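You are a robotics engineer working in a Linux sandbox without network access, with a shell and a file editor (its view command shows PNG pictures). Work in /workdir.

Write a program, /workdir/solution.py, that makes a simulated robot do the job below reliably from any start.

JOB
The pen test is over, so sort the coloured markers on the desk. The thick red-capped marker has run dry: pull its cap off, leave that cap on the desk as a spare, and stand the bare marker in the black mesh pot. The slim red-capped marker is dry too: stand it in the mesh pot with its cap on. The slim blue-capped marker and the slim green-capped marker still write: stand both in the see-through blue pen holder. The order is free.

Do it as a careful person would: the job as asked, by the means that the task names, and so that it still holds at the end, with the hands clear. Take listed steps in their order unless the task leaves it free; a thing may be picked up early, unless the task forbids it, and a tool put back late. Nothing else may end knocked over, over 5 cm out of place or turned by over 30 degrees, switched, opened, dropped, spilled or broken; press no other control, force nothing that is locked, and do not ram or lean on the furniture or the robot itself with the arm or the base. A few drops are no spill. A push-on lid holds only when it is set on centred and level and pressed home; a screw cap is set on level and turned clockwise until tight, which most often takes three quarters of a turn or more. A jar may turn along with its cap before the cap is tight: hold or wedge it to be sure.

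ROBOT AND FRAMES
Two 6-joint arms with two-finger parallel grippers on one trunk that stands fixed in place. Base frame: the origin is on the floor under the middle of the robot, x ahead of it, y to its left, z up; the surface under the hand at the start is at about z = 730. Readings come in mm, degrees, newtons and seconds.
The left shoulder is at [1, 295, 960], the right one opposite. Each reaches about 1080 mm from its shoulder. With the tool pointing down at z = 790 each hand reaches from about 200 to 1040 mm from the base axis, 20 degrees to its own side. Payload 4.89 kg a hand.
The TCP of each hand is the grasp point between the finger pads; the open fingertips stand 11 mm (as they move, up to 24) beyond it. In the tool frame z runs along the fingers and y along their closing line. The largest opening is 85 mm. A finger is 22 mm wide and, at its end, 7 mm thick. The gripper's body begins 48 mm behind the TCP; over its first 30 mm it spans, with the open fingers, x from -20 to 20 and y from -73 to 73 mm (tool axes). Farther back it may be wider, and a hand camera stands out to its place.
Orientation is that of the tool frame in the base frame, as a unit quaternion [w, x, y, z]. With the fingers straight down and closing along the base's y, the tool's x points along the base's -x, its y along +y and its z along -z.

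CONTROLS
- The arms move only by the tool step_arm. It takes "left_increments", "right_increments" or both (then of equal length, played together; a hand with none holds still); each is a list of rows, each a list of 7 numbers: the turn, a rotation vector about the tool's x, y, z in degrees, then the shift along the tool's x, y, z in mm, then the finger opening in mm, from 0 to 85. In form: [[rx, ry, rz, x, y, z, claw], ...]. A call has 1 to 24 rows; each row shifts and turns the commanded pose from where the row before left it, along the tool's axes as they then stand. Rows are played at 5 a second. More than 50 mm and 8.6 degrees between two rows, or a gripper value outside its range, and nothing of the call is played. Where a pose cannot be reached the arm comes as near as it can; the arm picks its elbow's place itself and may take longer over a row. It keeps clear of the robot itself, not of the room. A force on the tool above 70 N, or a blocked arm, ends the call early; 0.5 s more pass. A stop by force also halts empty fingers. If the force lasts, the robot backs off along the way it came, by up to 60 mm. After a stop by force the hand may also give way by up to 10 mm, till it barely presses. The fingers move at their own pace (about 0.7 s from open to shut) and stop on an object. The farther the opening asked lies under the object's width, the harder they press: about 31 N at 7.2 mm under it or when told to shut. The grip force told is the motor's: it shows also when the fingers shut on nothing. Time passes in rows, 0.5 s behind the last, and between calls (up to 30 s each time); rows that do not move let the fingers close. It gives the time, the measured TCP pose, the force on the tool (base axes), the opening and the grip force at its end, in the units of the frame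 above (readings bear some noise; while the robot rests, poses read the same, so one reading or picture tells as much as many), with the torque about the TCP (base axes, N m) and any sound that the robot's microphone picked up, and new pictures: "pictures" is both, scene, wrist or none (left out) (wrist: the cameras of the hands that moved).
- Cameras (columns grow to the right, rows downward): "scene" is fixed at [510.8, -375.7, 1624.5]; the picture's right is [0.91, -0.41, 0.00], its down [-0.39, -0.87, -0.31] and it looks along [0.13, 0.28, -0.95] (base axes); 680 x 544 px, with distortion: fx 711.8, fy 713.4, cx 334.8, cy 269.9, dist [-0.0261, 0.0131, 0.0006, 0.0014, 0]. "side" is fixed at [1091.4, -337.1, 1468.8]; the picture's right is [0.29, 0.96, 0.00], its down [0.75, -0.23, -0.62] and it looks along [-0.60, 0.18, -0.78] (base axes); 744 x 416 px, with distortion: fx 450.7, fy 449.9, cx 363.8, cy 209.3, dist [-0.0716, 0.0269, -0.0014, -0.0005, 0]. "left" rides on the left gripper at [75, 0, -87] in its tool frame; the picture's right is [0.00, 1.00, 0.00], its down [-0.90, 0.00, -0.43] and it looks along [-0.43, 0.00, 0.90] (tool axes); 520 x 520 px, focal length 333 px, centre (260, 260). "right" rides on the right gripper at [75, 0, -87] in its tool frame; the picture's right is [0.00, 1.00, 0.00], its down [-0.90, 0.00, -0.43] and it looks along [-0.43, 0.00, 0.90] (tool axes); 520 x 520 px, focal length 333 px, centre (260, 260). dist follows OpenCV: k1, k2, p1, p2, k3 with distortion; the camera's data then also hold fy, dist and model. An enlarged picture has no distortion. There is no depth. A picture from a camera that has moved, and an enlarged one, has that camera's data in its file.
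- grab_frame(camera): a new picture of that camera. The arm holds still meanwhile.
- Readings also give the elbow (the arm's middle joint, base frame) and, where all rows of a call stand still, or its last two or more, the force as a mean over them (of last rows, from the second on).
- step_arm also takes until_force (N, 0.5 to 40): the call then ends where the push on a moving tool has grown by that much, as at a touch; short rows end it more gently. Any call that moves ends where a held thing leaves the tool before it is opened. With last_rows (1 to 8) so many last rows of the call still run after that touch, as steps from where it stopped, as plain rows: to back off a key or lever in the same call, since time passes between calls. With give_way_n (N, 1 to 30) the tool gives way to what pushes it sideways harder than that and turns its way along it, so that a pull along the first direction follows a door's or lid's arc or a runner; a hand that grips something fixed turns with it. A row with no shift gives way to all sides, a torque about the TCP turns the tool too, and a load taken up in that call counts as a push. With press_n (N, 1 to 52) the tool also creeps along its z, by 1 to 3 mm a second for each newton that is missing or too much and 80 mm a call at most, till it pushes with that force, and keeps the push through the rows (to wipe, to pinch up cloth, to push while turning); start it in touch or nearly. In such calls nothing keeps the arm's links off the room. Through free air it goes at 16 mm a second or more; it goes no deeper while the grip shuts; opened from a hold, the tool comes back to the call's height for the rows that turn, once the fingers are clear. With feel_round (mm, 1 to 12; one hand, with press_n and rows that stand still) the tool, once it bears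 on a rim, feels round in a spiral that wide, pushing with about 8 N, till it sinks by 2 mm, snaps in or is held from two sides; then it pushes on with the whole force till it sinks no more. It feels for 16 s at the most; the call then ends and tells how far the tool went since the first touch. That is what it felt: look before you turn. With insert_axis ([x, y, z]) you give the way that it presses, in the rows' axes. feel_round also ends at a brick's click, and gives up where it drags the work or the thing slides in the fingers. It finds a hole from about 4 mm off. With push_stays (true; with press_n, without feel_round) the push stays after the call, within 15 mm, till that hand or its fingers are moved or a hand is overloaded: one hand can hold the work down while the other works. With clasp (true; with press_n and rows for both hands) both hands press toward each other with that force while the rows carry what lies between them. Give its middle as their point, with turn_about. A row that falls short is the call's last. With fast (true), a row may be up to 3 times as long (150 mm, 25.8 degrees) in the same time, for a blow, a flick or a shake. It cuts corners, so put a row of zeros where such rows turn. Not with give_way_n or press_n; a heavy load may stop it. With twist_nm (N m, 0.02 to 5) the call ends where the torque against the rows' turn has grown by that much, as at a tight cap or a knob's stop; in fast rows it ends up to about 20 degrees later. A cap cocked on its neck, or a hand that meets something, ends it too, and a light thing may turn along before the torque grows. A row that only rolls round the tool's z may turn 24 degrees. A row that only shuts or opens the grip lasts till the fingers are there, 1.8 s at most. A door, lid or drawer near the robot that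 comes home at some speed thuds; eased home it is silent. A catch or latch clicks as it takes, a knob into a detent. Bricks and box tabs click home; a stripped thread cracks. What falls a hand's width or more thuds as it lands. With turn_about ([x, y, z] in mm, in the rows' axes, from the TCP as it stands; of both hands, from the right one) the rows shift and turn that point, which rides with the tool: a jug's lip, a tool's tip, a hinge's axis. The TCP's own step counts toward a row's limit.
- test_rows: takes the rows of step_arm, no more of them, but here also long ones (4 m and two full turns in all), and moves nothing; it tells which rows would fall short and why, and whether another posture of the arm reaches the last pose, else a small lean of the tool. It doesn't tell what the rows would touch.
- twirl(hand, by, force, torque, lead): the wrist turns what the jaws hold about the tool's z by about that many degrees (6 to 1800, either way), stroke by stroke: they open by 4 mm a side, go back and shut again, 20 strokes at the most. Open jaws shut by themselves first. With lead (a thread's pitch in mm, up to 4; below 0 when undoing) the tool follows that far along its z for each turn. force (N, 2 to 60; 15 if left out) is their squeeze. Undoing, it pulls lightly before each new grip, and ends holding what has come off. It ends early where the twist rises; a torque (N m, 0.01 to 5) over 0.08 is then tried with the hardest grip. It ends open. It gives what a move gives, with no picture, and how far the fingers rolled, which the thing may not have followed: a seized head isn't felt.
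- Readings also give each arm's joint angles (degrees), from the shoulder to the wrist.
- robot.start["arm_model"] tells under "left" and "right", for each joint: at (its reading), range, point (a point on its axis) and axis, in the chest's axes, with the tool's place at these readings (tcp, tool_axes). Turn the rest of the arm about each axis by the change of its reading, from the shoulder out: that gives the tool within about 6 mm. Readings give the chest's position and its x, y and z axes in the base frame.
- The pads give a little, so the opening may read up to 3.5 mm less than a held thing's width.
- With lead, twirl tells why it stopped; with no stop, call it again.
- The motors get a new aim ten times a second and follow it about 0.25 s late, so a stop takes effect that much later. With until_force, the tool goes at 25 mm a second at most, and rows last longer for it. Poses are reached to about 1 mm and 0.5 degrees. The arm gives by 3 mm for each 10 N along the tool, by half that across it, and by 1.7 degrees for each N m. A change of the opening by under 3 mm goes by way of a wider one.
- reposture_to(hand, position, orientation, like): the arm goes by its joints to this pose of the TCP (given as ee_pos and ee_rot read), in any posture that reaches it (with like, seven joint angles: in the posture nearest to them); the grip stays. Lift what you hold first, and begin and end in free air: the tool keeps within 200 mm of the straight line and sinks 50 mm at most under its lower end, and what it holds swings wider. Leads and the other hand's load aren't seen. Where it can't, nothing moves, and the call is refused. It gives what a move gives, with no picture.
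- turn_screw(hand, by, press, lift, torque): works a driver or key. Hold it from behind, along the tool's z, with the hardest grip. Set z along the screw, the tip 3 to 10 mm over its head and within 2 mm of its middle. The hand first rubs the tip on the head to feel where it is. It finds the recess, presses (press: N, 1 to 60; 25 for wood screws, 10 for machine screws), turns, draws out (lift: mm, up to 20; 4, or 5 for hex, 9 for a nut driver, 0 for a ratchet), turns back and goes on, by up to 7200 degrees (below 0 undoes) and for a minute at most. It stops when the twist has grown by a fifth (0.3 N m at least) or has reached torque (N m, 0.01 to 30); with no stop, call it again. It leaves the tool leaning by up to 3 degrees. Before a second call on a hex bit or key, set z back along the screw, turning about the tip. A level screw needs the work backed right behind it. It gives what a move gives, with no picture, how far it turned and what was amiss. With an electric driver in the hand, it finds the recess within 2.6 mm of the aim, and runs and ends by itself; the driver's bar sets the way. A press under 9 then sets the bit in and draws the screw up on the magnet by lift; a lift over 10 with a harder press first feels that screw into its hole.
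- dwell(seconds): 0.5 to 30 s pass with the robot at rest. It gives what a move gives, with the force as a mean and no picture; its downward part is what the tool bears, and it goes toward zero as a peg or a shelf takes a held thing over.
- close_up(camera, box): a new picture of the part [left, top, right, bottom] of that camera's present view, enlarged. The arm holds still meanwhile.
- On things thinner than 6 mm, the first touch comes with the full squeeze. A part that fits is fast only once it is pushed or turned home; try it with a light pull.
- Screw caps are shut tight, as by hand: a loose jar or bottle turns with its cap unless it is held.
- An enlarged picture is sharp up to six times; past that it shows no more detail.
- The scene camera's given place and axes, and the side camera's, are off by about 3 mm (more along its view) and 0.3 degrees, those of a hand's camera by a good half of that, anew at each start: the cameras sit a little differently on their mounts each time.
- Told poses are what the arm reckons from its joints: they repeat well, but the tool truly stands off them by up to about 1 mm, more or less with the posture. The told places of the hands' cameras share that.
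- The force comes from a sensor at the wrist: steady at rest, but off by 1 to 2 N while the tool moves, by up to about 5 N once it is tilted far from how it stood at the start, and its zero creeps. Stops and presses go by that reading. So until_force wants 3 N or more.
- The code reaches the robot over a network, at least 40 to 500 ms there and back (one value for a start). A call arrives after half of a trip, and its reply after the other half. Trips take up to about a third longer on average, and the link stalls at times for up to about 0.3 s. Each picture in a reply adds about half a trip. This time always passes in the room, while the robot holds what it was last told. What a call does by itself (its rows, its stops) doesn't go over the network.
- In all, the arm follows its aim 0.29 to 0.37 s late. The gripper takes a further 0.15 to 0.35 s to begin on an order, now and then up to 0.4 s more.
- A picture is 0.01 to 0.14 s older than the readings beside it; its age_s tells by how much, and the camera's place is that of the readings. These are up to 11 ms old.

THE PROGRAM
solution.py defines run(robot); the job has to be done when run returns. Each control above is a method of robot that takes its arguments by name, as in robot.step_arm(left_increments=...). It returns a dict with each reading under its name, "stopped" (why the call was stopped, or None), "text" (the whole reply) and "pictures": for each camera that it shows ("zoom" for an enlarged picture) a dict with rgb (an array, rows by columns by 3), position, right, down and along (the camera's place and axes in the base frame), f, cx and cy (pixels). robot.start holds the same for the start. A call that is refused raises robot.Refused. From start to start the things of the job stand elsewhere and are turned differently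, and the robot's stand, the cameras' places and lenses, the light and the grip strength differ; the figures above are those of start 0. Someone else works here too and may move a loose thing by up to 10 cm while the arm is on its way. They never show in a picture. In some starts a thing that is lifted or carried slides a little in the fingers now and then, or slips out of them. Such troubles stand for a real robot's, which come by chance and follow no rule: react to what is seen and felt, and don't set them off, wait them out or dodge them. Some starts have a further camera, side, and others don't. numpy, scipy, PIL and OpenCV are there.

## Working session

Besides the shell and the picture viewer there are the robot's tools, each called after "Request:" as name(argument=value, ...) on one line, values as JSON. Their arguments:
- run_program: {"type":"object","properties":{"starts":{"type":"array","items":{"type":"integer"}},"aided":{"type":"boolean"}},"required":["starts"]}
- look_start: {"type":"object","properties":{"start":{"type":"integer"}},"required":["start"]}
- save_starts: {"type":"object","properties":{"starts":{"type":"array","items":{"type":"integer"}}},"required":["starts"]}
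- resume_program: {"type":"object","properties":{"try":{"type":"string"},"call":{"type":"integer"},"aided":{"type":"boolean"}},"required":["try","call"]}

Start 0 reads:
clock: 0.0
left_ee_pos: [559.5, 33.1, 1025.4]
left_ee_rot: [0.0, 0.0, 1.0, 0.0]
left_ft_force: [0.0, 0.0, 0.0]
left_ft_torque: [0.0, 0.0, 0.0]
left_finger_gap: 85.2
left_gripper_force: 0.1
left_joint angles: [25.5, 18.8, 0.0, 85.1, 103.9, 90.0, 25.5]
left_elbow: [181.0, 355.2, 1362.1]
right_ee_pos: [441.3, -345.8, 1030.5]
right_ee_rot: [0.0, 0.001, 1.0, 0.0]
right_ft_force: [0.0, 0.0, 0.0]
right_ft_torque: [0.0, 0.0, 0.0]
right_finger_gap: 85.2
right_gripper_force: 0.0
right_joint angles: [-9.2, -15.7, 0.0, 120.0, 104.2, 90.0, -9.1]
right_elbow: [-53.0, -394.9, 1368.9]
chest position: [0.1, 0.0, 960.1]
chest axes: [[1.0, 0.0, 0.0], [0.0, 1.0, 0.0], [0.0, 0.0, 1.0]]
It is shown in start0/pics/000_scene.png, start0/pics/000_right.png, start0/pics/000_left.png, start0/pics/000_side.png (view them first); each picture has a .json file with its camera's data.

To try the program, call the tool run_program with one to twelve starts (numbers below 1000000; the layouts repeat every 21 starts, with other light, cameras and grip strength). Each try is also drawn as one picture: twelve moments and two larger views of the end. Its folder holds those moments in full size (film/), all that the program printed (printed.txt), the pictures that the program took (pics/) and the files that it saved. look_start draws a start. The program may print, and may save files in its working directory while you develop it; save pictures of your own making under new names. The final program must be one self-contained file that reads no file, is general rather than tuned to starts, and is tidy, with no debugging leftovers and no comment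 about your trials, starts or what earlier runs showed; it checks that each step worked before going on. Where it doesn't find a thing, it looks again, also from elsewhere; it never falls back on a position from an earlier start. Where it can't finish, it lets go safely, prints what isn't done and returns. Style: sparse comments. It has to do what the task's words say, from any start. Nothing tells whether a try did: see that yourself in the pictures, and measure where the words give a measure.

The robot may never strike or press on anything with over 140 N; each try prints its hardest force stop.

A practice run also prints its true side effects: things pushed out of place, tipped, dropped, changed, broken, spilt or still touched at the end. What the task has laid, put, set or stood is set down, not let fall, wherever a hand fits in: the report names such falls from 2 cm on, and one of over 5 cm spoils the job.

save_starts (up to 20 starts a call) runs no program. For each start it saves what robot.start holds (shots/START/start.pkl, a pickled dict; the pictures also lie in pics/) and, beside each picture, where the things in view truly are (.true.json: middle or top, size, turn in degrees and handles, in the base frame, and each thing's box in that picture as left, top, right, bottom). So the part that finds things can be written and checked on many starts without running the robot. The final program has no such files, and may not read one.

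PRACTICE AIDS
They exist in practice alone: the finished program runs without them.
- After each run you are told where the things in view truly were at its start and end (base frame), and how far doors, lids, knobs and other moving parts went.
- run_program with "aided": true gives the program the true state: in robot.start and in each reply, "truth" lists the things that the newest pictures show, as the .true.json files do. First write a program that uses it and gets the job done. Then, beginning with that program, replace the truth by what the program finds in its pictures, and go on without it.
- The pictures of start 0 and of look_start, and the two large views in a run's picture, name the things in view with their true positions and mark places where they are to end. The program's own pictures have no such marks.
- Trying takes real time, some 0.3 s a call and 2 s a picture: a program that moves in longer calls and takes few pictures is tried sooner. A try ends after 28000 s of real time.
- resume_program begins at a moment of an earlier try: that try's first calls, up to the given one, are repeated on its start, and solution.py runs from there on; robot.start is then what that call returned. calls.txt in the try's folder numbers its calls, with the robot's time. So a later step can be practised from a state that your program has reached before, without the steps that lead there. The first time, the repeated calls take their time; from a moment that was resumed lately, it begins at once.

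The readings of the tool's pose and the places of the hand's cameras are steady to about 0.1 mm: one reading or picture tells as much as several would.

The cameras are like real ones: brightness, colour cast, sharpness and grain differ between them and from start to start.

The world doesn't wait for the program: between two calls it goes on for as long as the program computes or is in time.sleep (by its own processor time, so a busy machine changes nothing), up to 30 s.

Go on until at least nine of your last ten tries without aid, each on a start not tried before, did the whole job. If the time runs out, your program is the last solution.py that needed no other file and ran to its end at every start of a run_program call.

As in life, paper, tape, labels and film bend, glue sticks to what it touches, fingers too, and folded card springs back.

```bash
cd /workdir; ls -laR . | head -60; nproc; free -g; python3 -c "import numpy, scipy, cv2, PIL; print(numpy.__version__, scipy.__version__, cv2.__version__, PIL.__version__)"; python3 --version; pip list 2>/dev/null
```

```text
.:
total 16
drwxr-xr-x  4 agent agent 4096 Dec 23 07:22 .
drwxr-xr-x 22 root  root  4096 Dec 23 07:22 ..
drwxr-xr-x  2 agent agent 4096 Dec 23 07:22 pics
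drwxr-xr-x  3 agent agent 4096 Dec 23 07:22 start0

./pics:
total 8
drwxr-xr-x 2 agent agent 4096 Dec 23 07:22 .
drwxr-xr-x 4 agent agent 4096 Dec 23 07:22 ..

./start0:
total 12
drwxr-xr-x 3 agent agent 4096 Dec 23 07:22 .
drwxr-xr-x 4 agent agent 4096 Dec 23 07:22 ..
drwxr-xr-x 2 agent agent 4096 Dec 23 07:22 pics

./start0/pics:
total 1636
drwxr-xr-x 2 agent agent   4096 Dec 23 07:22 .
drwxr-xr-x 3 agent agent   4096 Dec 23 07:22 ..
-rw-r--r-- 1 agent agent    191 Jan  1  1970 000_left.json
-rw-r--r-- 1 agent agent 377197 Jan  1  1970 000_left.png
-rw-r--r-- 1 agent agent    189 Jan  1  1970 000_right.json
-rw-r--r-- 1 agent agent 392390 Jan  1  1970 000_right.png
-rw-r--r-- 1 agent agent    275 Jan  1  1970 000_scene.json
-rw-r--r-- 1 agent agent 500905 Jan  1  1970 000_scene.png
-rw-r--r-- 1 agent agent    276 Jan  1  1970 000_side.json
-rw-r--r-- 1 agent agent 368913 Jan  1  1970 000_side.png
2
               total        used        free      shared  buff/cache   available
Mem:               3           0           3           0           0           3
Swap:              0           0           0
2.3.5 1.16.1 4.12.0 12.3.0
Python 3.13.15
```

View /workdir/start0/pics/000_scene.png

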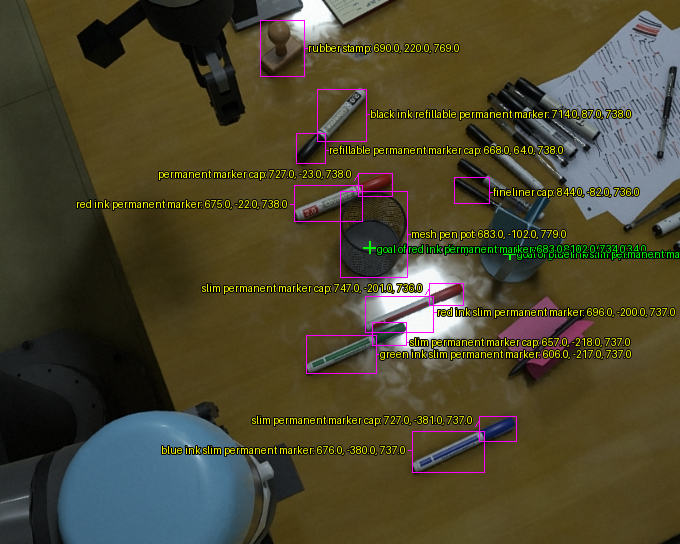

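View /workdir/start0/pics/000_right.png

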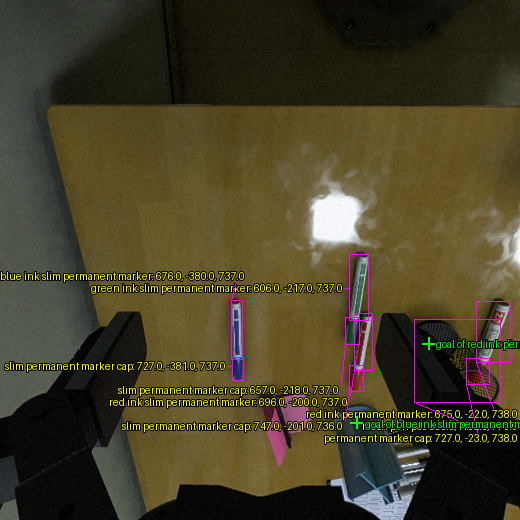

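View /workdir/start0/pics/000_left.png

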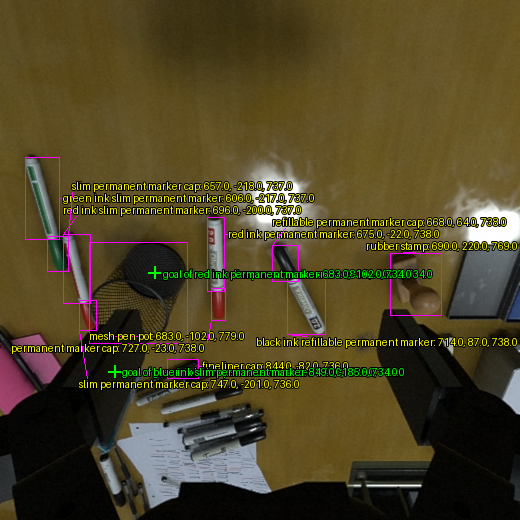

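View /workdir/start0/pics/000_side.png

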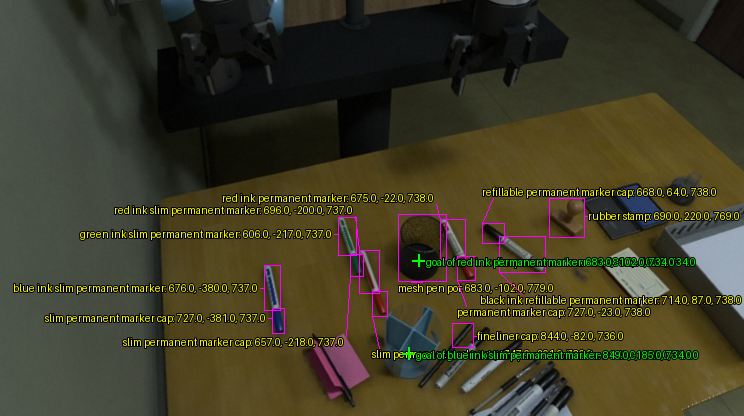

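Request:
save_starts(starts=[0,1,2,3,4,5,6,7,8,9,10,11,12,13,14,15,16,17,18,19])

```text
shots/0: start.pkl, pics/000_scene.true.json, pics/000_right.true.json, pics/000_left.true.json, pics/000_side.true.json
shots/1: start.pkl, pics/000_scene.true.json, pics/000_right.true.json, pics/000_left.true.json, pics/000_side.true.json
shots/2: start.pkl, pics/000_scene.true.json, pics/000_right.true.json, pics/000_left.true.json, pics/000_side.true.json
shots/3: start.pkl, pics/000_scene.true.json, pics/000_right.true.json, pics/000_left.true.json, pics/000_side.true.json
shots/4: start.pkl, pics/000_scene.true.json, pics/000_right.true.json, pics/000_left.true.json, pics/000_side.true.json
shots/5: start.pkl, pics/000_scene.true.json, pics/000_right.true.json, pics/000_left.true.json, pics/000_side.true.json
shots/6: start.pkl, pics/000_scene.true.json, pics/000_right.true.json, pics/000_left.true.json, pics/000_side.true.json
shots/7: start.pkl, pics/000_scene.true.json, pics/000_right.true.json, pics/000_left.true.json, pics/000_side.true.json
shots/8: start.pkl, pics/000_scene.true.json, pics/000_right.true.json, pics/000_left.true.json, pics/000_side.true.json
shots/9: start.pkl, pics/000_scene.true.json, pics/000_right.true.json, pics/000_left.true.json, pics/000_side.true.json
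shots/10: start.pkl, pics/000_scene.true.json, pics/000_right.true.json, pics/000_left.true.json, pics/000_side.true.json
shots/11: start.pkl, pics/000_scene.true.json, pics/000_right.true.json, pics/000_left.true.json, pics/000_side.true.json
shots/12: start.pkl, pics/000_scene.true.json, pics/000_right.true.json, pics/000_left.true.json, pics/000_side.true.json
shots/13: start.pkl, pics/000_scene.true.json, pics/000_right.true.json, pics/000_left.true.json, pics/000_side.true.json
shots/14: start.pkl, pics/000_scene.true.json, pics/000_right.true.json, pics/000_left.true.json, pics/000_side.true.json
shots/15: start.pkl, pics/000_scene.true.json, pics/000_right.true.json, pics/000_left.true.json, pics/000_side.true.json
shots/16: start.pkl, pics/000_scene.true.json, pics/000_right.true.json, pics/000_left.true.json, pics/000_side.true.json
shots/17: start.pkl, pics/000_scene.true.json, pics/000_right.true.json, pics/000_left.true.json, pics/000_side.true.json
shots/18: start.pkl, pics/000_scene.true.json, pics/000_right.true.json, pics/000_left.true.json, pics/000_side.true.json
shots/19: start.pkl, pics/000_scene.true.json, pics/000_right.true.json, pics/000_left.true.json, pics/000_side.true.json
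```

```bash
cd /workdir; cat start0/pics/*.json; ls -R shots | head -40
```

```text
{"position": [484.0, 32.3, 1112.6], "right": [-0.0005, 1.0, -0.0003], "down": [0.9032, 0.0006, 0.4292], "along": [0.4292, -0.0, -0.9032], "f": 333.2, "cx": 260.0, "cy": 260.0, "age_s": 0.044}{"position": [366.9, -346.0, 1117.7], "right": [-0.0001, 1.0, 0.0002], "down": [0.903, 0.0, 0.4296], "along": [0.4296, 0.0002, -0.903], "f": 333.2, "cx": 260.0, "cy": 260.0, "age_s": 0.021}{"position": [510.8, -375.7, 1624.5], "right": [0.9116, -0.4111, 0.0], "down": [-0.3909, -0.8668, -0.3097], "along": [0.1273, 0.2823, -0.9508], "f": 711.8, "cx": 334.8, "cy": 269.9, "fy": 713.4, "dist": [-0.0261, 0.0131, 0.0006, 0.0014, 0], "model": "radial", "age_s": 0.092}{"position": [1091.4, -337.1, 1468.8], "right": [0.2943, 0.9557, 0.0], "down": [0.7474, -0.2302, -0.6232], "along": [-0.5956, 0.1834, -0.7821], "f": 450.7, "cx": 363.8, "cy": 209.3, "fy": 449.9, "dist": [-0.0716, 0.0269, -0.0014, -0.0005, 0], "model": "radial", "age_s": 0.09}shots:
0
1
10
11
12
13
14
15
16
17
18
19
2
3
4
5
6
7
8
9

shots/0:
pics
start.pkl

shots/0/pics:
000_left.json
000_left.png
000_left.true.json
000_right.json
000_right.png
000_right.true.json
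000_scene.json
000_scene.png
000_scene.true.json
000_side.json
000_side.png
000_side.true.json
```

```bash
cd /workdir; cat shots/0/pics/000_scene.true.json; echo; python3 -c "
import pickle
s=pickle.load(open('shots/0/start.pkl','rb'))
for k,v in s.items():
    if k=='pictures':
        for c,p in v.items(): print(c,{a:(b if a!='rgb' else b.shape) for a,b in p.items()})
    else: print(k,repr(v))
"
```

```text
{"time_s": 0.0, "things": [{"name": "red ink slim permanent marker", "centre": [696.0, -200.0, 737.0], "size": [13.0, 13.0, 127.0], "yaw": -90.0, "tilt": 90, "foot_top_z": [727.0, 746.0], "box": [365, 296, 433, 332]}, {"name": "reject pot", "top": [683.0, -102.0, 734.0], "size": [55.0, 55.0], "yaw": -69.0}, {"name": "green ink slim permanent marker", "centre": [606.0, -217.0, 737.0], "size": [13.0, 13.0, 127.0], "yaw": -90.0, "tilt": 90, "foot_top_z": [730.0, 743.0], "box": [306, 335, 376, 373]}, {"name": "pen holder", "top": [849.0, -185.0, 734.0], "size": [57.0, 57.0], "yaw": -180.0}, {"name": "blue ink slim permanent marker", "centre": [676.0, -380.0, 737.0], "size": [13.0, 13.0, 127.0], "yaw": -90.0, "tilt": 90, "foot_top_z": [730.0, 743.0], "box": [412, 431, 484, 472]}, {"name": "red ink permanent marker", "centre": [675.0, -22.0, 738.0], "size": [17.0, 17.0, 129.0], "yaw": -91.0, "tilt": 90, "foot_top_z": [727.0, 750.0], "box": [294, 185, 362, 221]}, {"name": "desk top", "top": [720.0, 71.0, 730.0], "size": [690.0, 1288.0], "yaw": -180.0}, {"name": "refillable permanent marker cap", "centre": [668.0, 64.0, 738.0], "size": [19.0, 17.0, 44.0], "yaw": 117.0, "tilt": 90, "foot_top_z": [730.0, 747.0], "box": [296, 133, 325, 163]}, {"name": "mesh pen pot", "centre": [683.0, -102.0, 779.0], "size": [80.0, 80.0, 98.0], "yaw": -69.0, "tilt": 0, "foot_top_z": [730.0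, 828.0], "box": [340, 191, 407, 277]}, {"name": "black ink refillable permanent marker", "centre": [714.0, 87.0, 738.0], "size": [17.0, 17.0, 129.0], "yaw": 117.0, "tilt": 90, "foot_top_z": [730.0, 747.0], "box": [317, 89, 366, 141]}, {"name": "permanent marker cap", "centre": [727.0, -23.0, 738.0], "size": [19.0, 17.0, 44.0], "yaw": -91.0, "tilt": 90, "foot_top_z": [726.0, 750.0], "box": [358, 173, 392, 196]}, {"name": "rubber stamp", "centre": [690.0, 220.0, 769.0], "size": [62.0, 32.0, 78.0], "yaw": -160.0, "tilt": 0, "foot_top_z": [730.0, 808.0], "handles": [[690.0, 220.0, 791.0]], "box": [260, 20, 304, 76]}, {"name": "slim permanent marker cap", "centre": [657.0, -218.0, 737.0], "size": [15.0, 13.0, 43.0], "yaw": -90.0, "tilt": 90, "foot_top_z": [730.0, 743.0], "box": [372, 322, 406, 345]}, {"name": "slim permanent marker cap", "centre": [727.0, -381.0, 737.0], "size": [15.0, 13.0, 43.0], "yaw": -90.0, "tilt": 90, "foot_top_z": [730.0, 743.0], "box": [479, 416, 516, 441]}, {"name": "slim permanent marker cap", "centre": [747.0, -201.0, 736.0], "size": [15.0, 13.0, 43.0], "yaw": -90.0, "tilt": 90, "foot_top_z": [726.0, 746.0], "box": [429, 283, 463, 305]}, {"name": "fineliner cap", "centre": [844.0, -82.0, 736.0], "size": [12.0, 10.0, 50.0], "yaw": 29.0, "tilt": 90, "foot_top_z": [728.0, 743.0], "box": [454, 177, 489, 203]}]}
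stopped None
text 'clock: 0.0\nleft_ee_pos: [559.5, 33.1, 1025.4]\nleft_ee_rot: [0.0, 0.0, 1.0, 0.0]\nleft_ft_force: [0.0, 0.0, 0.0]\nleft_ft_torque: [0.0, 0.0, 0.0]\nleft_finger_gap: 85.2\nleft_gripper_force: 0.1\nleft_joint angles: [25.5, 18.8, 0.0, 85.1, 103.9, 90.0, 25.5]\nleft_elbow: [181.0, 355.2, 1362.1]\nright_ee_pos: [441.3, -345.8, 1030.5]\nright_ee_rot: [0.0, 0.001, 1.0, 0.0]\nright_ft_force: [0.0, 0.0, 0.0]\nright_ft_torque: [0.0, 0.0, 0.0]\nright_finger_gap: 85.2\nright_gripper_force: 0.0\nright_joint angles: [-9.2, -15.7, 0.0, 120.0, 104.2, 90.0, -9.1]\nright_elbow: [-53.0, -394.9, 1368.9]\nchest position: [0.1, 0.0, 960.1]\nchest axes: [[1.0, 0.0, 0.0], [0.0, 1.0, 0.0], [0.0, 0.0, 1.0]]'
clock 0.0
left_ee_pos [559.5, 33.1, 1025.4]
left_ee_rot [0.0, 0.0, 1.0, 0.0]
left_ft_force [0.0, 0.0, 0.0]
left_ft_torque [0.0, 0.0, 0.0]
left_finger_gap 85.2
left_gripper_force 0.1
left_joint angles [25.5, 18.8, 0.0, 85.1, 103.9, 90.0, 25.5]
left_elbow [181.0, 355.2, 1362.1]
right_ee_pos [441.3, -345.8, 1030.5]
right_ee_rot [0.0, 0.001, 1.0, 0.0]
right_ft_force [0.0, 0.0, 0.0]
right_ft_torque [0.0, 0.0, 0.0]
right_finger_gap 85.2
right_gripper_force 0.0
right_joint angles [-9.2, -15.7, 0.0, 120.0, 104.2, 90.0, -9.1]
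right_elbow [-53.0, -394.9, 1368.9]
chest position [0.1, 0.0, 960.1]
chest axes [[1.0, 0.0, 0.0], [0.0, 1.0, 0.0], [0.0, 0.0, 1.0]]
scene {'position': array([ 510.8, -375.7, 1624.5]), 'right': array([ 0.9116, -0.4111,  0.    ]), 'down': array([-0.3909, -0.8668, -0.3097]), 'along': array([ 0.1273,  0.2823, -0.9508]), 'f': 711.8, 'cx': 334.8, 'cy': 269.9, 'fy': 713.4, 'dist': array([-0.0261,  0.0131,  0.0006,  0.0014,  0.    ]), 'model': 'radial', 'age_s': 0.092, 'rgb': (544, 680, 3)}
right {'position': array([ 366.9, -346. , 1117.7]), 'right': array([-1.e-04,  1.e+00,  2.e-04]), 'down': array([0.903 , 0.    , 0.4296]), 'along': array([ 4.296e-01,  2.000e-04, -9.030e-01]), 'f': 333.2, 'cx': 260.0, 'cy': 260.0, 'age_s': 0.021, 'rgb': (520, 520, 3)}
left {'position': array([ 484. ,   32.3, 1112.6]), 'right': array([-5.e-04,  1.e+00, -3.e-04]), 'down': array([9.032e-01, 6.000e-04, 4.292e-01]), 'along': array([ 0.4292, -0.    , -0.9032]), 'f': 333.2, 'cx': 260.0, 'cy': 260.0, 'age_s': 0.044, 'rgb': (520, 520, 3)}
side {'position': array([1091.4, -337.1, 1468.8]), 'right': array([0.2943, 0.9557, 0.    ]), 'down': array([ 0.7474, -0.2302, -0.6232]), 'along': array([-0.5956,  0.1834, -0.7821]), 'f': 450.7, 'cx': 363.8, 'cy': 209.3, 'fy': 449.9, 'dist': array([-0.0716,  0.0269, -0.0014, -0.0005,  0.    ]), 'model': 'radial', 'age_s': 0.09, 'rgb': (416, 744, 3)}
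arm_model {'left': {'at': [25.52, 18.84, 0.0, 85.12, 103.92, 89.99, 25.5], 'range': [[-170.0, 170.0], [-95.0, 112.0], [0.0, 0.0], [2.0, 164.0], [-66.0, 273.0], [-170.0, 170.0], [-175.0, 175.0]], 'point': [[60.0, 420.0, 0.0], [0.5, 295.5, 0.0], [0.5, 295.5, 0.0], [180.8, 354.6, 402.2], [524.1, 190.6, 307.7], [469.4, 76.0, 307.7], [559.6, 33.0, 207.6]], 'axis': [[0.0, 0.0, -1.0], [0.4309, 0.9024, 0.0], [0.0, 0.0, 0.0], [0.4309, 0.9024, 0.0], [-0.4309, -0.9024, 0.0], [0.9024, -0.4309, -0.0007], [0.0007, -0.0001, 1.0]], 'slides': [False, False, False, False, False, False, False], 'tcp': [559.5, 33.0, 65.6], 'tool_axes': [[-1.0, 0.0003, 0.0007], [0.0003, 1.0, 0.0001], [-0.0007, 0.0001, -1.0]]}, 'right': {'at': [-9.18, -15.72, 0.0, 119.99, 104.24, 89.96, -9.12], 'range': [[-170.0, 170.0], [-95.0, 112.0], [0.0, 0.0], [2.0, 164.0], [-66.0, 273.0], [-170.0, 170.0], [-175.0, 175.0]], 'point': [[60.0, -420.0, 0.0], [82.0, -283.8, 0.0], [82.0, -283.8, 0.0], [-52.6, -394.7, 409.1], [322.5, -455.3, 312.5], [342.7, -330.0, 312.5], [441.4, -345.8, 212.4]], 'axis': [[0.0, 0.0, 1.0], [0.1595, 0.9872, 0.0], [0.0, 0.0, 0.0], [0.1595, 0.9872, 0.0], [-0.1595, -0.9872, 0.0], [-0.9872, 0.1595, 0.0005], [-0.0004, 0.0007, -1.0]], 'slides': [False, False, False, False, False, False, False], 'tcp': [441.3, -345.7, 70.4], 'tool_axes': [[-1.0, 0.001, 0.0004], [0.001, 1.0, 0.0007], [-0.0004, 0.0007, -1.0]]}}
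```

Request:
save_starts(starts=[20,21,22,23,24,25,26,27,28,29,30,31,32,33,34,35,36,37,38,39])

```text
shots/20: start.pkl, pics/000_scene.true.json, pics/000_right.true.json, pics/000_left.true.json, pics/000_side.true.json
shots/21: start.pkl, pics/000_scene.true.json, pics/000_right.true.json, pics/000_left.true.json, pics/000_side.true.json
shots/22: start.pkl, pics/000_scene.true.json, pics/000_right.true.json, pics/000_left.true.json, pics/000_side.true.json
shots/23: start.pkl, pics/000_scene.true.json, pics/000_right.true.json, pics/000_left.true.json, pics/000_side.true.json
shots/24: start.pkl, pics/000_scene.true.json, pics/000_right.true.json, pics/000_left.true.json, pics/000_side.true.json
shots/25: start.pkl, pics/000_scene.true.json, pics/000_right.true.json, pics/000_left.true.json, pics/000_side.true.json
shots/26: start.pkl, pics/000_scene.true.json, pics/000_right.true.json, pics/000_left.true.json, pics/000_side.true.json
shots/27: start.pkl, pics/000_scene.true.json, pics/000_right.true.json, pics/000_left.true.json, pics/000_side.true.json
shots/28: start.pkl, pics/000_scene.true.json, pics/000_right.true.json, pics/000_left.true.json, pics/000_side.true.json
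shots/29: start.pkl, pics/000_scene.true.json, pics/000_right.true.json, pics/000_left.true.json, pics/000_side.true.json
shots/30: start.pkl, pics/000_scene.true.json, pics/000_right.true.json, pics/000_left.true.json, pics/000_side.true.json
shots/31: start.pkl, pics/000_scene.true.json, pics/000_right.true.json, pics/000_left.true.json, pics/000_side.true.json
shots/32: start.pkl, pics/000_scene.true.json, pics/000_right.true.json, pics/000_left.true.json, pics/000_side.true.json
shots/33: start.pkl, pics/000_scene.true.json, pics/000_right.true.json, pics/000_left.true.json, pics/000_side.true.json
shots/34: start.pkl, pics/000_scene.true.json, pics/000_right.true.json, pics/000_left.true.json, pics/000_side.true.json
shots/35: start.pkl, pics/000_scene.true.json, pics/000_right.true.json, pics/000_left.true.json, pics/000_side.true.json
shots/36: start.pkl, pics/000_scene.true.json, pics/000_right.true.json, pics/000_left.true.json, pics/000_side.true.json
shots/37: start.pkl, pics/000_scene.true.json, pics/000_right.true.json, pics/000_left.true.json, pics/000_side.true.json
shots/38: start.pkl, pics/000_scene.true.json, pics/000_right.true.json, pics/000_left.true.json, pics/000_side.true.json
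shots/39: start.pkl, pics/000_scene.true.json, pics/000_right.true.json, pics/000_left.true.json, pics/000_side.true.json
```

```bash
cd /workdir; mkdir -p dev; cat > dev/common.py <<'E'
import json,pickle,glob,os,numpy as np,cv2
def load(i):
    return pickle.load(open(f'/workdir/shots/{i}/start.pkl','rb'))
def truth(i):
    out=[]
    for f in sorted(glob.glob(f'/workdir/shots/{i}/pics/*.true.json')):
        for t in json.load(open(f))['things']:
            p=t.get('centre',t.get('top'))
            if not any(o['name']==t['name'] and o.get('centre',o.get('top'))==p for o in out): out.append(t)
    return out
E
python3 -c "
import sys; sys.path.insert(0,'dev')
from common import *
for i in range(40):
    s=load(i); T=truth(i)
    print('==',i,list(s['pictures']),s['left_ee_pos'],s['right_ee_pos'],s['chest position'], s['pictures']['scene']['position'], s['pictures']['scene']['rgb'].shape)
    if i<23:
      for n in ['red ink permanent marker','red ink slim permanent marker','green ink slim permanent marker','blue ink slim permanent marker','mesh pen pot','pen holder','desk top']:
        for t in T:
            if t['name']==n: print('    ',n[:14],t.get('centre',t.get('top')),t['size'],t['yaw'])
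"

```

```text
== 0 ['scene', 'right', 'left', 'side'] [559.5, 33.1, 1025.4] [441.3, -345.8, 1030.5] [0.1, 0.0, 960.1] [ 510.8 -375.7 1624.5] (544, 680, 3)
     red ink perman [675.0, -22.0, 738.0] [17.0, 17.0, 129.0] -91.0
     red ink slim p [696.0, -200.0, 737.0] [13.0, 13.0, 127.0] -90.0
     green ink slim [606.0, -217.0, 737.0] [13.0, 13.0, 127.0] -90.0
     blue ink slim  [676.0, -380.0, 737.0] [13.0, 13.0, 127.0] -90.0
     mesh pen pot [683.0, -102.0, 779.0] [80.0, 80.0, 98.0] -69.0
     pen holder [849.0, -185.0, 734.0] [57.0, 57.0] -180.0
     desk top [720.0, 71.0, 730.0] [690.0, 1288.0] -180.0
== 1 ['scene', 'right', 'left', 'side'] [560.0, -13.1, 1016.6] [525.0, -395.9, 998.2] [-0.0, -0.1, 959.9] [ 570.3 -463.7 2045.4] (544, 680, 3)
     red ink perman [625.0, -72.0, 738.0] [17.0, 17.0, 129.0] -91.0
     red ink slim p [646.0, -250.0, 737.0] [13.0, 13.0, 127.0] -90.0
     green ink slim [556.0, -267.0, 737.0] [13.0, 13.0, 127.0] -90.0
     blue ink slim  [626.0, -430.0, 737.0] [13.0, 13.0, 127.0] -90.0
     mesh pen pot [493.0, -83.0, 779.0] [80.0, 80.0, 98.0] 62.0
     pen holder [799.0, -235.0, 734.0] [57.0, 57.0] -180.0
     desk top [670.0, 21.0, 730.0] [690.0, 1288.0] -180.0
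== 2 ['scene', 'right', 'left', 'side'] [641.2, 86.8, 995.2] [418.1, -373.7, 1021.8] [-0.1, 0.0, 960.1] [ 619.4   15.4 1685.8] (544, 680, 3)
     red ink perman [725.0, -22.0, 738.0] [17.0, 17.0, 129.0] -91.0
     red ink slim p [746.0, -200.0, 737.0] [13.0, 13.0, 127.0] -90.0
     green ink slim [656.0, -217.0, 737.0] [13.0, 13.0, 127.0] -90.0
     blue ink slim  [726.0, -380.0, 737.0] [13.0, 13.0, 127.0] -90.0
     mesh pen pot [783.0, -120.0, 779.0] [80.0, 80.0, 98.0] -76.0
     pen holder [899.0, -185.0, 734.0] [57.0, 57.0] -180.0
     desk top [770.0, 71.0, 730.0] [690.0, 1288.0] -180.0
== 3 ['scene', 'right', 'left', 'side'] [552.1, 98.2, 1029.9] [501.5, -358.1, 1014.4] [0.0, -0.2, 960.0] [ 468.3  -20.5 1624. ] (544, 680, 3)
     red ink perman [725.0, -22.0, 738.0] [17.0, 17.0, 129.0] -91.0
     red ink slim p [746.0, -200.0, 737.0] [13.0, 13.0, 127.0] -90.0
     green ink slim [656.0, -217.0, 737.0] [13.0, 13.0, 127.0] -90.0
     blue ink slim  [726.0, -380.0, 737.0] [13.0, 13.0, 127.0] -90.0
     mesh pen pot [714.0, -112.0, 779.0] [80.0, 80.0, 98.0] 138.0
     pen holder [899.0, -185.0, 734.0] [57.0, 57.0] -180.0
     desk top [770.0, 71.0, 730.0] [690.0, 1288.0] -180.0
== 4 ['scene', 'right', 'left', 'side'] [549.5, 110.9, 1038.4] [423.6, -367.5, 984.9] [0.1, -0.0, 959.9] [ 902.4  -82.2 1654.9] (544, 680, 3)
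     red ink perman [725.0, -22.0, 738.0] [17.0, 17.0, 129.0] -91.0
     red ink slim p [746.0, -200.0, 737.0] [13.0, 13.0, 127.0] -90.0
     green ink slim [656.0, -217.0, 737.0] [13.0, 13.0, 127.0] -90.0
     blue ink slim  [726.0, -380.0, 737.0] [13.0, 13.0, 127.0] -90.0
     mesh pen pot [767.0, -118.0, 779.0] [80.0, 80.0, 98.0] -162.0
     pen holder [899.0, -185.0, 734.0] [57.0, 57.0] -180.0
     desk top [770.0, 71.0, 730.0] [690.0, 1288.0] -180.0
== 5 ['scene', 'right', 'left', 'side'] [554.1, 85.3, 1010.8] [453.6, -329.7, 957.6] [0.0, -0.1, 960.0] [ 541.4  -25.2 1759.9] (544, 680, 3)
     red ink perman [625.0, -22.0, 738.0] [17.0, 17.0, 129.0] -91.0
     red ink slim p [646.0, -200.0, 737.0] [13.0, 13.0, 127.0] -90.0
     green ink slim [556.0, -217.0, 737.0] [13.0, 13.0, 127.0] -90.0
     blue ink slim  [626.0, -380.0, 737.0] [13.0, 13.0, 127.0] -90.0
     mesh pen pot [800.0, 134.0, 779.0] [80.0, 80.0, 98.0] 19.0
     pen holder [799.0, -185.0, 734.0] [57.0, 57.0] -180.0
     desk top [670.0, 71.0, 730.0] [690.0, 1288.0] -180.0
== 6 ['scene', 'right', 'left', 'side'] [559.8, 27.0, 1024.6] [611.8, -413.3, 1040.7] [0.2, 0.1, 960.0] [ 985.6  -78.7 1670.5] (544, 680, 3)
     red ink perman [675.0, -22.0, 738.0] [17.0, 17.0, 129.0] -91.0
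     red ink slim p [696.0, -200.0, 737.0] [13.0, 13.0, 127.0] -90.0
     green ink slim [606.0, -217.0, 737.0] [13.0, 13.0, 127.0] -90.0
     blue ink slim  [676.0, -380.0, 737.0] [13.0, 13.0, 127.0] -90.0
     mesh pen pot [665.0, -126.0, 779.0] [80.0, 80.0, 98.0] -102.0
     pen holder [968.0, -341.0, 734.0] [57.0, 57.0] 149.0
     desk top [720.0, 71.0, 730.0] [690.0, 1288.0] -180.0
== 7 ['scene', 'right', 'left', 'side'] [653.5, 95.5, 976.6] [423.8, -366.7, 991.5] [0.2, 0.0, 960.1] [ 696.9 -202.5 1653.2] (544, 680, 3)
     red ink perman [675.0, -22.0, 738.0] [17.0, 17.0, 129.0] -91.0
     red ink slim p [696.0, -200.0, 737.0] [13.0, 13.0, 127.0] -90.0
     green ink slim [606.0, -217.0, 737.0] [13.0, 13.0, 127.0] -90.0
     blue ink slim  [676.0, -380.0, 737.0] [13.0, 13.0, 127.0] -90.0
     mesh pen pot [700.0, -122.0, 779.0] [80.0, 80.0, 98.0] 81.0
     pen holder [849.0, -185.0, 734.0] [57.0, 57.0] -180.0
     desk top [720.0, 71.0, 730.0] [690.0, 1288.0] -180.0
== 8 ['scene', 'right', 'left', 'side'] [637.7, 138.5, 1048.6] [626.4, -452.3, 978.6] [0.0, -0.1, 959.9] [ 604.5 -269.8 1773.1] (544, 680, 3)
     red ink perman [675.0, -72.0, 738.0] [17.0, 17.0, 129.0] -91.0
     red ink slim p [695.0, -250.0, 737.0] [13.0, 13.0, 127.0] -90.0
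     green ink slim [605.0, -268.0, 737.0] [13.0, 13.0, 127.0] -90.0
     blue ink slim  [675.0, -430.0, 737.0] [13.0, 13.0, 127.0] -90.0
     pen holder [849.0, -235.0, 734.0] [57.0, 57.0] 180.0
     desk top [720.0, 21.0, 730.0] [690.0, 1288.0] 180.0
== 9 ['scene', 'right', 'left', 'side'] [559.9, 25.0, 1055.1] [601.9, -454.3, 990.2] [0.1, 0.0, 960.0] [ 712.8  204.2 1925.1] (544, 680, 3)
     red ink perman [725.0, -72.0, 738.0] [17.0, 17.0, 129.0] -91.0
     red ink slim p [745.0, -250.0, 737.0] [13.0, 13.0, 127.0] -90.0
     green ink slim [655.0, -268.0, 737.0] [13.0, 13.0, 127.0] -90.0
     blue ink slim  [725.0, -430.0, 737.0] [13.0, 13.0, 127.0] -90.0
     mesh pen pot [767.0, -178.0, 779.0] [80.0, 80.0, 98.0] -180.0
     pen holder [899.0, -235.0, 734.0] [57.0, 57.0] 180.0
     desk top [770.0, 21.0, 730.0] [690.0, 1288.0] 180.0
== 10 ['scene', 'right', 'left', 'side'] [559.9, 24.7, 1055.5] [643.5, -476.3, 951.6] [-0.1, -0.0, 960.0] [ 640.6 -311.9 1658.8] (544, 680, 3)
     red ink perman [725.0, -72.0, 738.0] [17.0, 17.0, 129.0] -91.0
     red ink slim p [745.0, -250.0, 737.0] [13.0, 13.0, 127.0] -90.0
     green ink slim [655.0, -268.0, 737.0] [13.0, 13.0, 127.0] -90.0
     blue ink slim  [725.0, -430.0, 737.0] [13.0, 13.0, 127.0] -90.0
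     pen holder [899.0, -235.0, 734.0] [57.0, 57.0] 180.0
     desk top [770.0, 21.0, 730.0] [690.0, 1288.0] 180.0
== 11 ['scene', 'right', 'left', 'side'] [546.0, 128.4, 980.5] [582.2, -364.9, 1016.3] [-0.1, 0.1, 960.1] [ 690.3 -202.7 1762.1] (544, 680, 3)
     red ink perman [725.0, -22.0, 738.0] [17.0, 17.0, 129.0] -91.0
     red ink slim p [745.0, -200.0, 737.0] [13.0, 13.0, 127.0] -90.0
     green ink slim [655.0, -218.0, 737.0] [13.0, 13.0, 127.0] -90.0
     blue ink slim  [725.0, -380.0, 737.0] [13.0, 13.0, 127.0] -90.0
     pen holder [899.0, -185.0, 734.0] [57.0, 57.0] 180.0
     desk top [770.0, 71.0, 730.0] [690.0, 1288.0] 180.0
== 12 ['scene', 'right', 'left', 'side'] [600.8, 114.4, 1009.4] [681.1, -427.3, 1008.7] [-0.1, -0.0, 959.8] [ 752.1 -209.4 1653.2] (544, 680, 3)
     red ink perman [725.0, -22.0, 738.0] [17.0, 17.0, 129.0] -91.0
     red ink slim p [746.0, -200.0, 737.0] [13.0, 13.0, 127.0] -90.0
     green ink slim [656.0, -217.0, 737.0] [13.0, 13.0, 127.0] -90.0
     blue ink slim  [726.0, -380.0, 737.0] [13.0, 13.0, 127.0] -90.0
     pen holder [899.0, -185.0, 734.0] [57.0, 57.0] -180.0
     desk top [770.0, 71.0, 730.0] [690.0, 1288.0] -180.0
== 13 ['scene', 'right', 'left', 'side'] [607.9, 100.5, 986.9] [493.3, -353.4, 1054.5] [0.2, 0.0, 959.9] [ 517.5 -280.3 1645.3] (544, 680, 3)
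     red ink perman [625.0, -22.0, 738.0] [17.0, 17.0, 129.0] -91.0
     red ink slim p [646.0, -200.0, 737.0] [13.0, 13.0, 127.0] -90.0
     green ink slim [556.0, -217.0, 737.0] [13.0, 13.0, 127.0] -90.0
     blue ink slim  [626.0, -380.0, 737.0] [13.0, 13.0, 127.0] -90.0
     mesh pen pot [618.0, -99.0, 779.0] [80.0, 80.0, 98.0] 104.0
     pen holder [799.0, -185.0, 734.0] [57.0, 57.0] -180.0
     desk top [670.0, 71.0, 730.0] [690.0, 1288.0] -180.0
== 14 ['scene', 'right', 'left', 'side'] [645.5, 46.0, 984.5] [444.9, -340.8, 1018.4] [-0.0, -0.3, 959.9] [ 752.2 -199.6 1646.9] (544, 680, 3)
     red ink perman [675.0, -22.0, 738.0] [17.0, 17.0, 129.0] -91.0
     red ink slim p [696.0, -200.0, 737.0] [13.0, 13.0, 127.0] -90.0
     green ink slim [606.0, -217.0, 737.0] [13.0, 13.0, 127.0] -90.0
     blue ink slim  [676.0, -380.0, 737.0] [13.0, 13.0, 127.0] -90.0
     mesh pen pot [677.0, -116.0, 779.0] [80.0, 80.0, 98.0] -113.0
     pen holder [849.0, -185.0, 734.0] [57.0, 57.0] -180.0
     desk top [720.0, 71.0, 730.0] [690.0, 1288.0] -180.0
== 15 ['scene', 'right', 'left', 'side'] [658.3, 90.5, 968.2] [416.8, -375.0, 1003.6] [-0.1, -0.0, 960.0] [ 745.7   13.8 1710. ] (544, 680, 3)
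     red ink perman [675.0, -72.0, 738.0] [17.0, 17.0, 129.0] -91.0
     red ink slim p [696.0, -250.0, 737.0] [13.0, 13.0, 127.0] -90.0
     green ink slim [606.0, -267.0, 737.0] [13.0, 13.0, 127.0] -90.0
     blue ink slim  [676.0, -430.0, 737.0] [13.0, 13.0, 127.0] -90.0
     mesh pen pot [586.0, 20.0, 779.0] [80.0, 80.0, 98.0] 88.0
     pen holder [849.0, -235.0, 734.0] [57.0, 57.0] -180.0
     desk top [720.0, 21.0, 730.0] [690.0, 1288.0] -180.0
== 16 ['scene', 'right', 'left', 'side'] [642.8, 74.3, 1014.7] [540.4, -427.4, 1046.8] [0.2, 0.1, 959.9] [ 554.3   40.1 1626.1] (544, 680, 3)
     red ink perman [725.0, -22.0, 738.0] [17.0, 17.0, 129.0] -91.0
     red ink slim p [746.0, -200.0, 737.0] [13.0, 13.0, 127.0] -90.0
     green ink slim [656.0, -217.0, 737.0] [13.0, 13.0, 127.0] -90.0
     blue ink slim  [726.0, -380.0, 737.0] [13.0, 13.0, 127.0] -90.0
     mesh pen pot [656.0, -111.0, 779.0] [80.0, 80.0, 98.0] 46.0
     pen holder [899.0, -185.0, 734.0] [57.0, 57.0] -180.0
     desk top [770.0, 71.0, 730.0] [690.0, 1288.0] -180.0
== 17 ['scene', 'right', 'left', 'side'] [623.9, 121.3, 1050.5] [486.9, -440.0, 988.8] [-0.1, 0.1, 959.9] [ 832.  -187.1 1731.2] (544, 680, 3)
     red ink perman [625.0, -22.0, 738.0] [17.0, 17.0, 129.0] -91.0
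     red ink slim p [646.0, -200.0, 737.0] [13.0, 13.0, 127.0] -90.0
     green ink slim [556.0, -217.0, 737.0] [13.0, 13.0, 127.0] -90.0
     blue ink slim  [626.0, -380.0, 737.0] [13.0, 13.0, 127.0] -90.0
     mesh pen pot [792.0, 89.0, 779.0] [80.0, 80.0, 98.0] 167.0
     pen holder [924.0, -352.0, 734.0] [57.0, 57.0] 142.0
     desk top [670.0, 71.0, 730.0] [690.0, 1288.0] -180.0
== 18 ['scene', 'right', 'left', 'side'] [645.6, 42.3, 994.3] [414.9, -377.1, 958.0] [0.0, 0.1, 960.3] [ 735.9 -353.3 1627.7] (544, 680, 3)
     red ink perman [675.0, -22.0, 738.0] [17.0, 17.0, 129.0] -91.0
     red ink slim p [696.0, -200.0, 737.0] [13.0, 13.0, 127.0] -90.0
     green ink slim [606.0, -217.0, 737.0] [13.0, 13.0, 127.0] -90.0
     blue ink slim  [676.0, -380.0, 737.0] [13.0, 13.0, 127.0] -90.0
     mesh pen pot [682.0, -115.0, 779.0] [80.0, 80.0, 98.0] -133.0
     pen holder [849.0, -185.0, 734.0] [57.0, 57.0] -180.0
     desk top [720.0, 71.0, 730.0] [690.0, 1288.0] -180.0
== 19 ['scene', 'right', 'left', 'side'] [557.7, 52.4, 1032.5] [528.1, -400.9, 1048.1] [0.1, -0.0, 960.0] [ 665.8 -331.2 1724.2] (544, 680, 3)
     red ink perman [675.0, -72.0, 738.0] [17.0, 17.0, 129.0] -91.0
     red ink slim p [696.0, -250.0, 737.0] [13.0, 13.0, 127.0] -90.0
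     green ink slim [606.0, -267.0, 737.0] [13.0, 13.0, 127.0] -90.0
     blue ink slim  [676.0, -430.0, 737.0] [13.0, 13.0, 127.0] -90.0
     mesh pen pot [858.0, 35.0, 779.0] [80.0, 80.0, 98.0] 171.0
     pen holder [849.0, -235.0, 734.0] [57.0, 57.0] -180.0
     desk top [720.0, 21.0, 730.0] [690.0, 1288.0] -180.0
== 20 ['scene', 'right', 'left', 'side'] [621.8, 36.6, 998.5] [455.8, -438.0, 1027.8] [0.1, -0.1, 960.1] [ 895.5 -385.9 1633.3] (544, 680, 3)
     red ink perman [725.0, -72.0, 738.0] [17.0, 17.0, 129.0] -91.0
     red ink slim p [746.0, -250.0, 737.0] [13.0, 13.0, 127.0] -90.0
     green ink slim [656.0, -267.0, 737.0] [13.0, 13.0, 127.0] -90.0
     blue ink slim  [726.0, -430.0, 737.0] [13.0, 13.0, 127.0] -90.0
     mesh pen pot [639.0, -171.0, 779.0] [80.0, 80.0, 98.0] -133.0
     pen holder [899.0, -235.0, 734.0] [57.0, 57.0] -180.0
     desk top [770.0, 21.0, 730.0] [690.0, 1288.0] -180.0
== 21 ['scene', 'right', 'left', 'side'] [635.6, 118.1, 948.8] [430.9, -358.3, 1030.5] [-0.0, -0.2, 960.1] [ 548.9  -59.2 1661.5] (544, 680, 3)
     red ink perman [675.0, -22.0, 738.0] [17.0, 17.0, 129.0] -91.0
     red ink slim p [696.0, -200.0, 737.0] [13.0, 13.0, 127.0] -90.0
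     green ink slim [606.0, -217.0, 737.0] [13.0, 13.0, 127.0] -90.0
     blue ink slim  [676.0, -380.0, 737.0] [13.0, 13.0, 127.0] -90.0
     mesh pen pot [683.0, -102.0, 779.0] [80.0, 80.0, 98.0] -69.0
     pen holder [849.0, -185.0, 734.0] [57.0, 57.0] -180.0
     desk top [720.0, 71.0, 730.0] [690.0, 1288.0] -180.0
== 22 ['scene', 'right', 'left', 'side'] [557.3, 58.7, 1045.8] [482.9, -404.3, 1014.6] [0.1, -0.1, 960.0] [ 390.   -99.4 2047.5] (544, 680, 3)
     red ink perman [625.0, -72.0, 738.0] [17.0, 17.0, 129.0] -91.0
     red ink slim p [646.0, -250.0, 737.0] [13.0, 13.0, 127.0] -90.0
     green ink slim [556.0, -267.0, 737.0] [13.0, 13.0, 127.0] -90.0
     blue ink slim  [626.0, -430.0, 737.0] [13.0, 13.0, 127.0] -90.0
     mesh pen pot [493.0, -83.0, 779.0] [80.0, 80.0, 98.0] 62.0
     pen holder [799.0, -235.0, 734.0] [57.0, 57.0] -180.0
     desk top [670.0, 21.0, 730.0] [690.0, 1288.0] -180.0
== 23 ['scene', 'right', 'left', 'side'] [607.3, 91.4, 1002.8] [431.6, -358.4, 1051.7] [-0.0, -0.1, 960.1] [ 624.1  -71.6 1693.9] (544, 680, 3)
== 24 ['scene', 'right', 'left', 'side'] [543.0, 138.1, 992.3] [555.4, -382.4, 1050.1] [0.1, -0.1, 960.0] [ 762.6 -358.2 1626.3] (544, 680, 3)
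== 25 ['scene', 'right', 'left', 'side'] [543.5, 136.2, 981.2] [413.6, -378.3, 995.9] [-0.0, 0.1, 959.9] [ 845.   145.8 1652. ] (544, 680, 3)
== 26 ['scene', 'right', 'left', 'side'] [547.5, 120.3, 1006.0] [543.9, -407.8, 981.7] [0.1, 0.0, 960.1] [ 495.4  -76.9 1767. ] (544, 680, 3)
== 27 ['scene', 'right', 'left', 'side'] [660.2, 23.0, 960.0] [514.4, -443.3, 1027.7] [0.1, 0.1, 959.9] [ 455.5  -83.2 1691.1] (544, 680, 3)
== 28 ['scene', 'right', 'left', 'side'] [586.3, 130.1, 1003.6] [419.5, -372.0, 961.5] [0.1, 0.2, 959.9] [ 730.9  113.3 1985.9] (544, 680, 3)
== 29 ['scene', 'right', 'left', 'side'] [546.8, 120.0, 1016.3] [531.9, -427.3, 1053.4] [-0.1, 0.1, 960.0] [ 911.7 -111.9 1738.1] (544, 680, 3)
== 30 ['scene', 'right', 'left', 'side'] [645.2, 42.4, 952.6] [444.7, -429.3, 987.2] [-0.1, -0.0, 960.0] [ 647.4 -272.7 1678.7] (544, 680, 3)
== 31 ['scene', 'right', 'left', 'side'] [608.6, 119.6, 1009.6] [570.4, -453.5, 1024.9] [-0.3, 0.0, 960.0] [ 851.4   -9.5 1638.4] (544, 680, 3)
== 32 ['scene', 'right', 'left', 'side'] [556.2, 69.1, 1028.5] [540.0, -364.2, 1040.9] [0.0, 0.2, 960.0] [ 549.    42.  1745.5] (544, 680, 3)
== 33 ['scene', 'right', 'left', 'side'] [555.9, 70.3, 1021.9] [542.4, -396.3, 960.0] [0.1, -0.0, 960.0] [ 737.8 -212.9 1654.9] (544, 680, 3)
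== 34 ['scene', 'right', 'left', 'side'] [596.8, 83.6, 978.7] [461.2, -393.9, 1028.9] [0.0, -0.0, 960.1] [ 487.1    8.2 1637.2] (544, 680, 3)
== 35 ['scene', 'right', 'left', 'side'] [687.5, 152.9, 962.2] [430.3, -360.0, 1009.9] [0.0, 0.1, 959.9] [ 703.9 -170.3 1667.6] (544, 680, 3)
== 36 ['scene', 'right', 'left', 'side'] [550.7, 105.9, 1028.2] [573.4, -496.9, 1016.8] [-0.2, -0.2, 960.0] [ 668.2 -389.3 1733.8] (544, 680, 3)
== 37 ['scene', 'right', 'left', 'side'] [645.1, 55.3, 968.3] [552.9, -439.4, 1034.9] [-0.1, -0.0, 959.9] [ 415.8  -26.9 1607.8] (544, 680, 3)
== 38 ['scene', 'right', 'left', 'side'] [548.8, 113.4, 1007.6] [597.2, -427.8, 1048.5] [0.0, -0.1, 960.0] [ 714.3  -68.7 1751.6] (544, 680, 3)
== 39 ['scene', 'right', 'left', 'side'] [646.1, 31.0, 957.4] [411.0, -381.6, 1050.1] [-0.2, 0.1, 960.0] [ 506.3 -132.9 1670.8] (544, 680, 3)
```

```bash
cd /workdir; python3 -c "
import sys; sys.path.insert(0,'dev')
from common import *
for i in [8,9,10,11,12,6,17]:
    print('==',i)
    for t in truth(i): print('  ',t['name'],t.get('centre',t.get('top')),t['size'],t['yaw'])
print()
for i in range(21):
    print(i,[ (t.get('top'),t['size']) for t in truth(i) if t['name']=='reject pot'])
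" | cut -c1-150
python3 -c "
import sys; sys.path.insert(0,'dev')
from common import *
for k,ids in enumerate([range(0,6),range(6,12),range(12,18),range(18,24)]):
    ims=[load(i)['pictures']['scene']['rgb'][...,::-1].copy() for i in ids]
    for im,i in zip(ims,ids): cv2.putText(im,str(i),(10,30),0,1,(0,255,255),2)
    cv2.imwrite(f'dev/m{k}.png',np.vstack([np.hstack(ims[:3]),np.hstack(ims[3:])]))
"
```

```text
== 8
   red ink slim permanent marker [695.0, -250.0, 737.0] [13.0, 13.0, 127.0] -90.0
   reject pot [923.0, 74.0, 734.0] [55.0, 55.0] -80.0
   green ink slim permanent marker [605.0, -268.0, 737.0] [13.0, 13.0, 127.0] -90.0
   pen holder [849.0, -235.0, 734.0] [57.0, 57.0] 180.0
   blue ink slim permanent marker [675.0, -430.0, 737.0] [13.0, 13.0, 127.0] -90.0
   red ink permanent marker [675.0, -72.0, 738.0] [17.0, 17.0, 129.0] -91.0
   desk top [720.0, 21.0, 730.0] [690.0, 1288.0] 180.0
   slim permanent marker cap [726.0, -431.0, 737.0] [15.0, 13.0, 43.0] -90.0
   rubber stamp [690.0, 170.0, 769.0] [62.0, 32.0, 78.0] -160.0
   slim permanent marker cap [656.0, -268.0, 737.0] [15.0, 13.0, 43.0] -90.0Traceback (most recent call last):
  File "<string>", line 6, in <module>
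    for t in truth(i): print('  ',t['name'],t.get('centre',t.get('top')),t['size'],t['yaw'])
                                                                         ~^^^^^^^^
KeyError: 'size'
```

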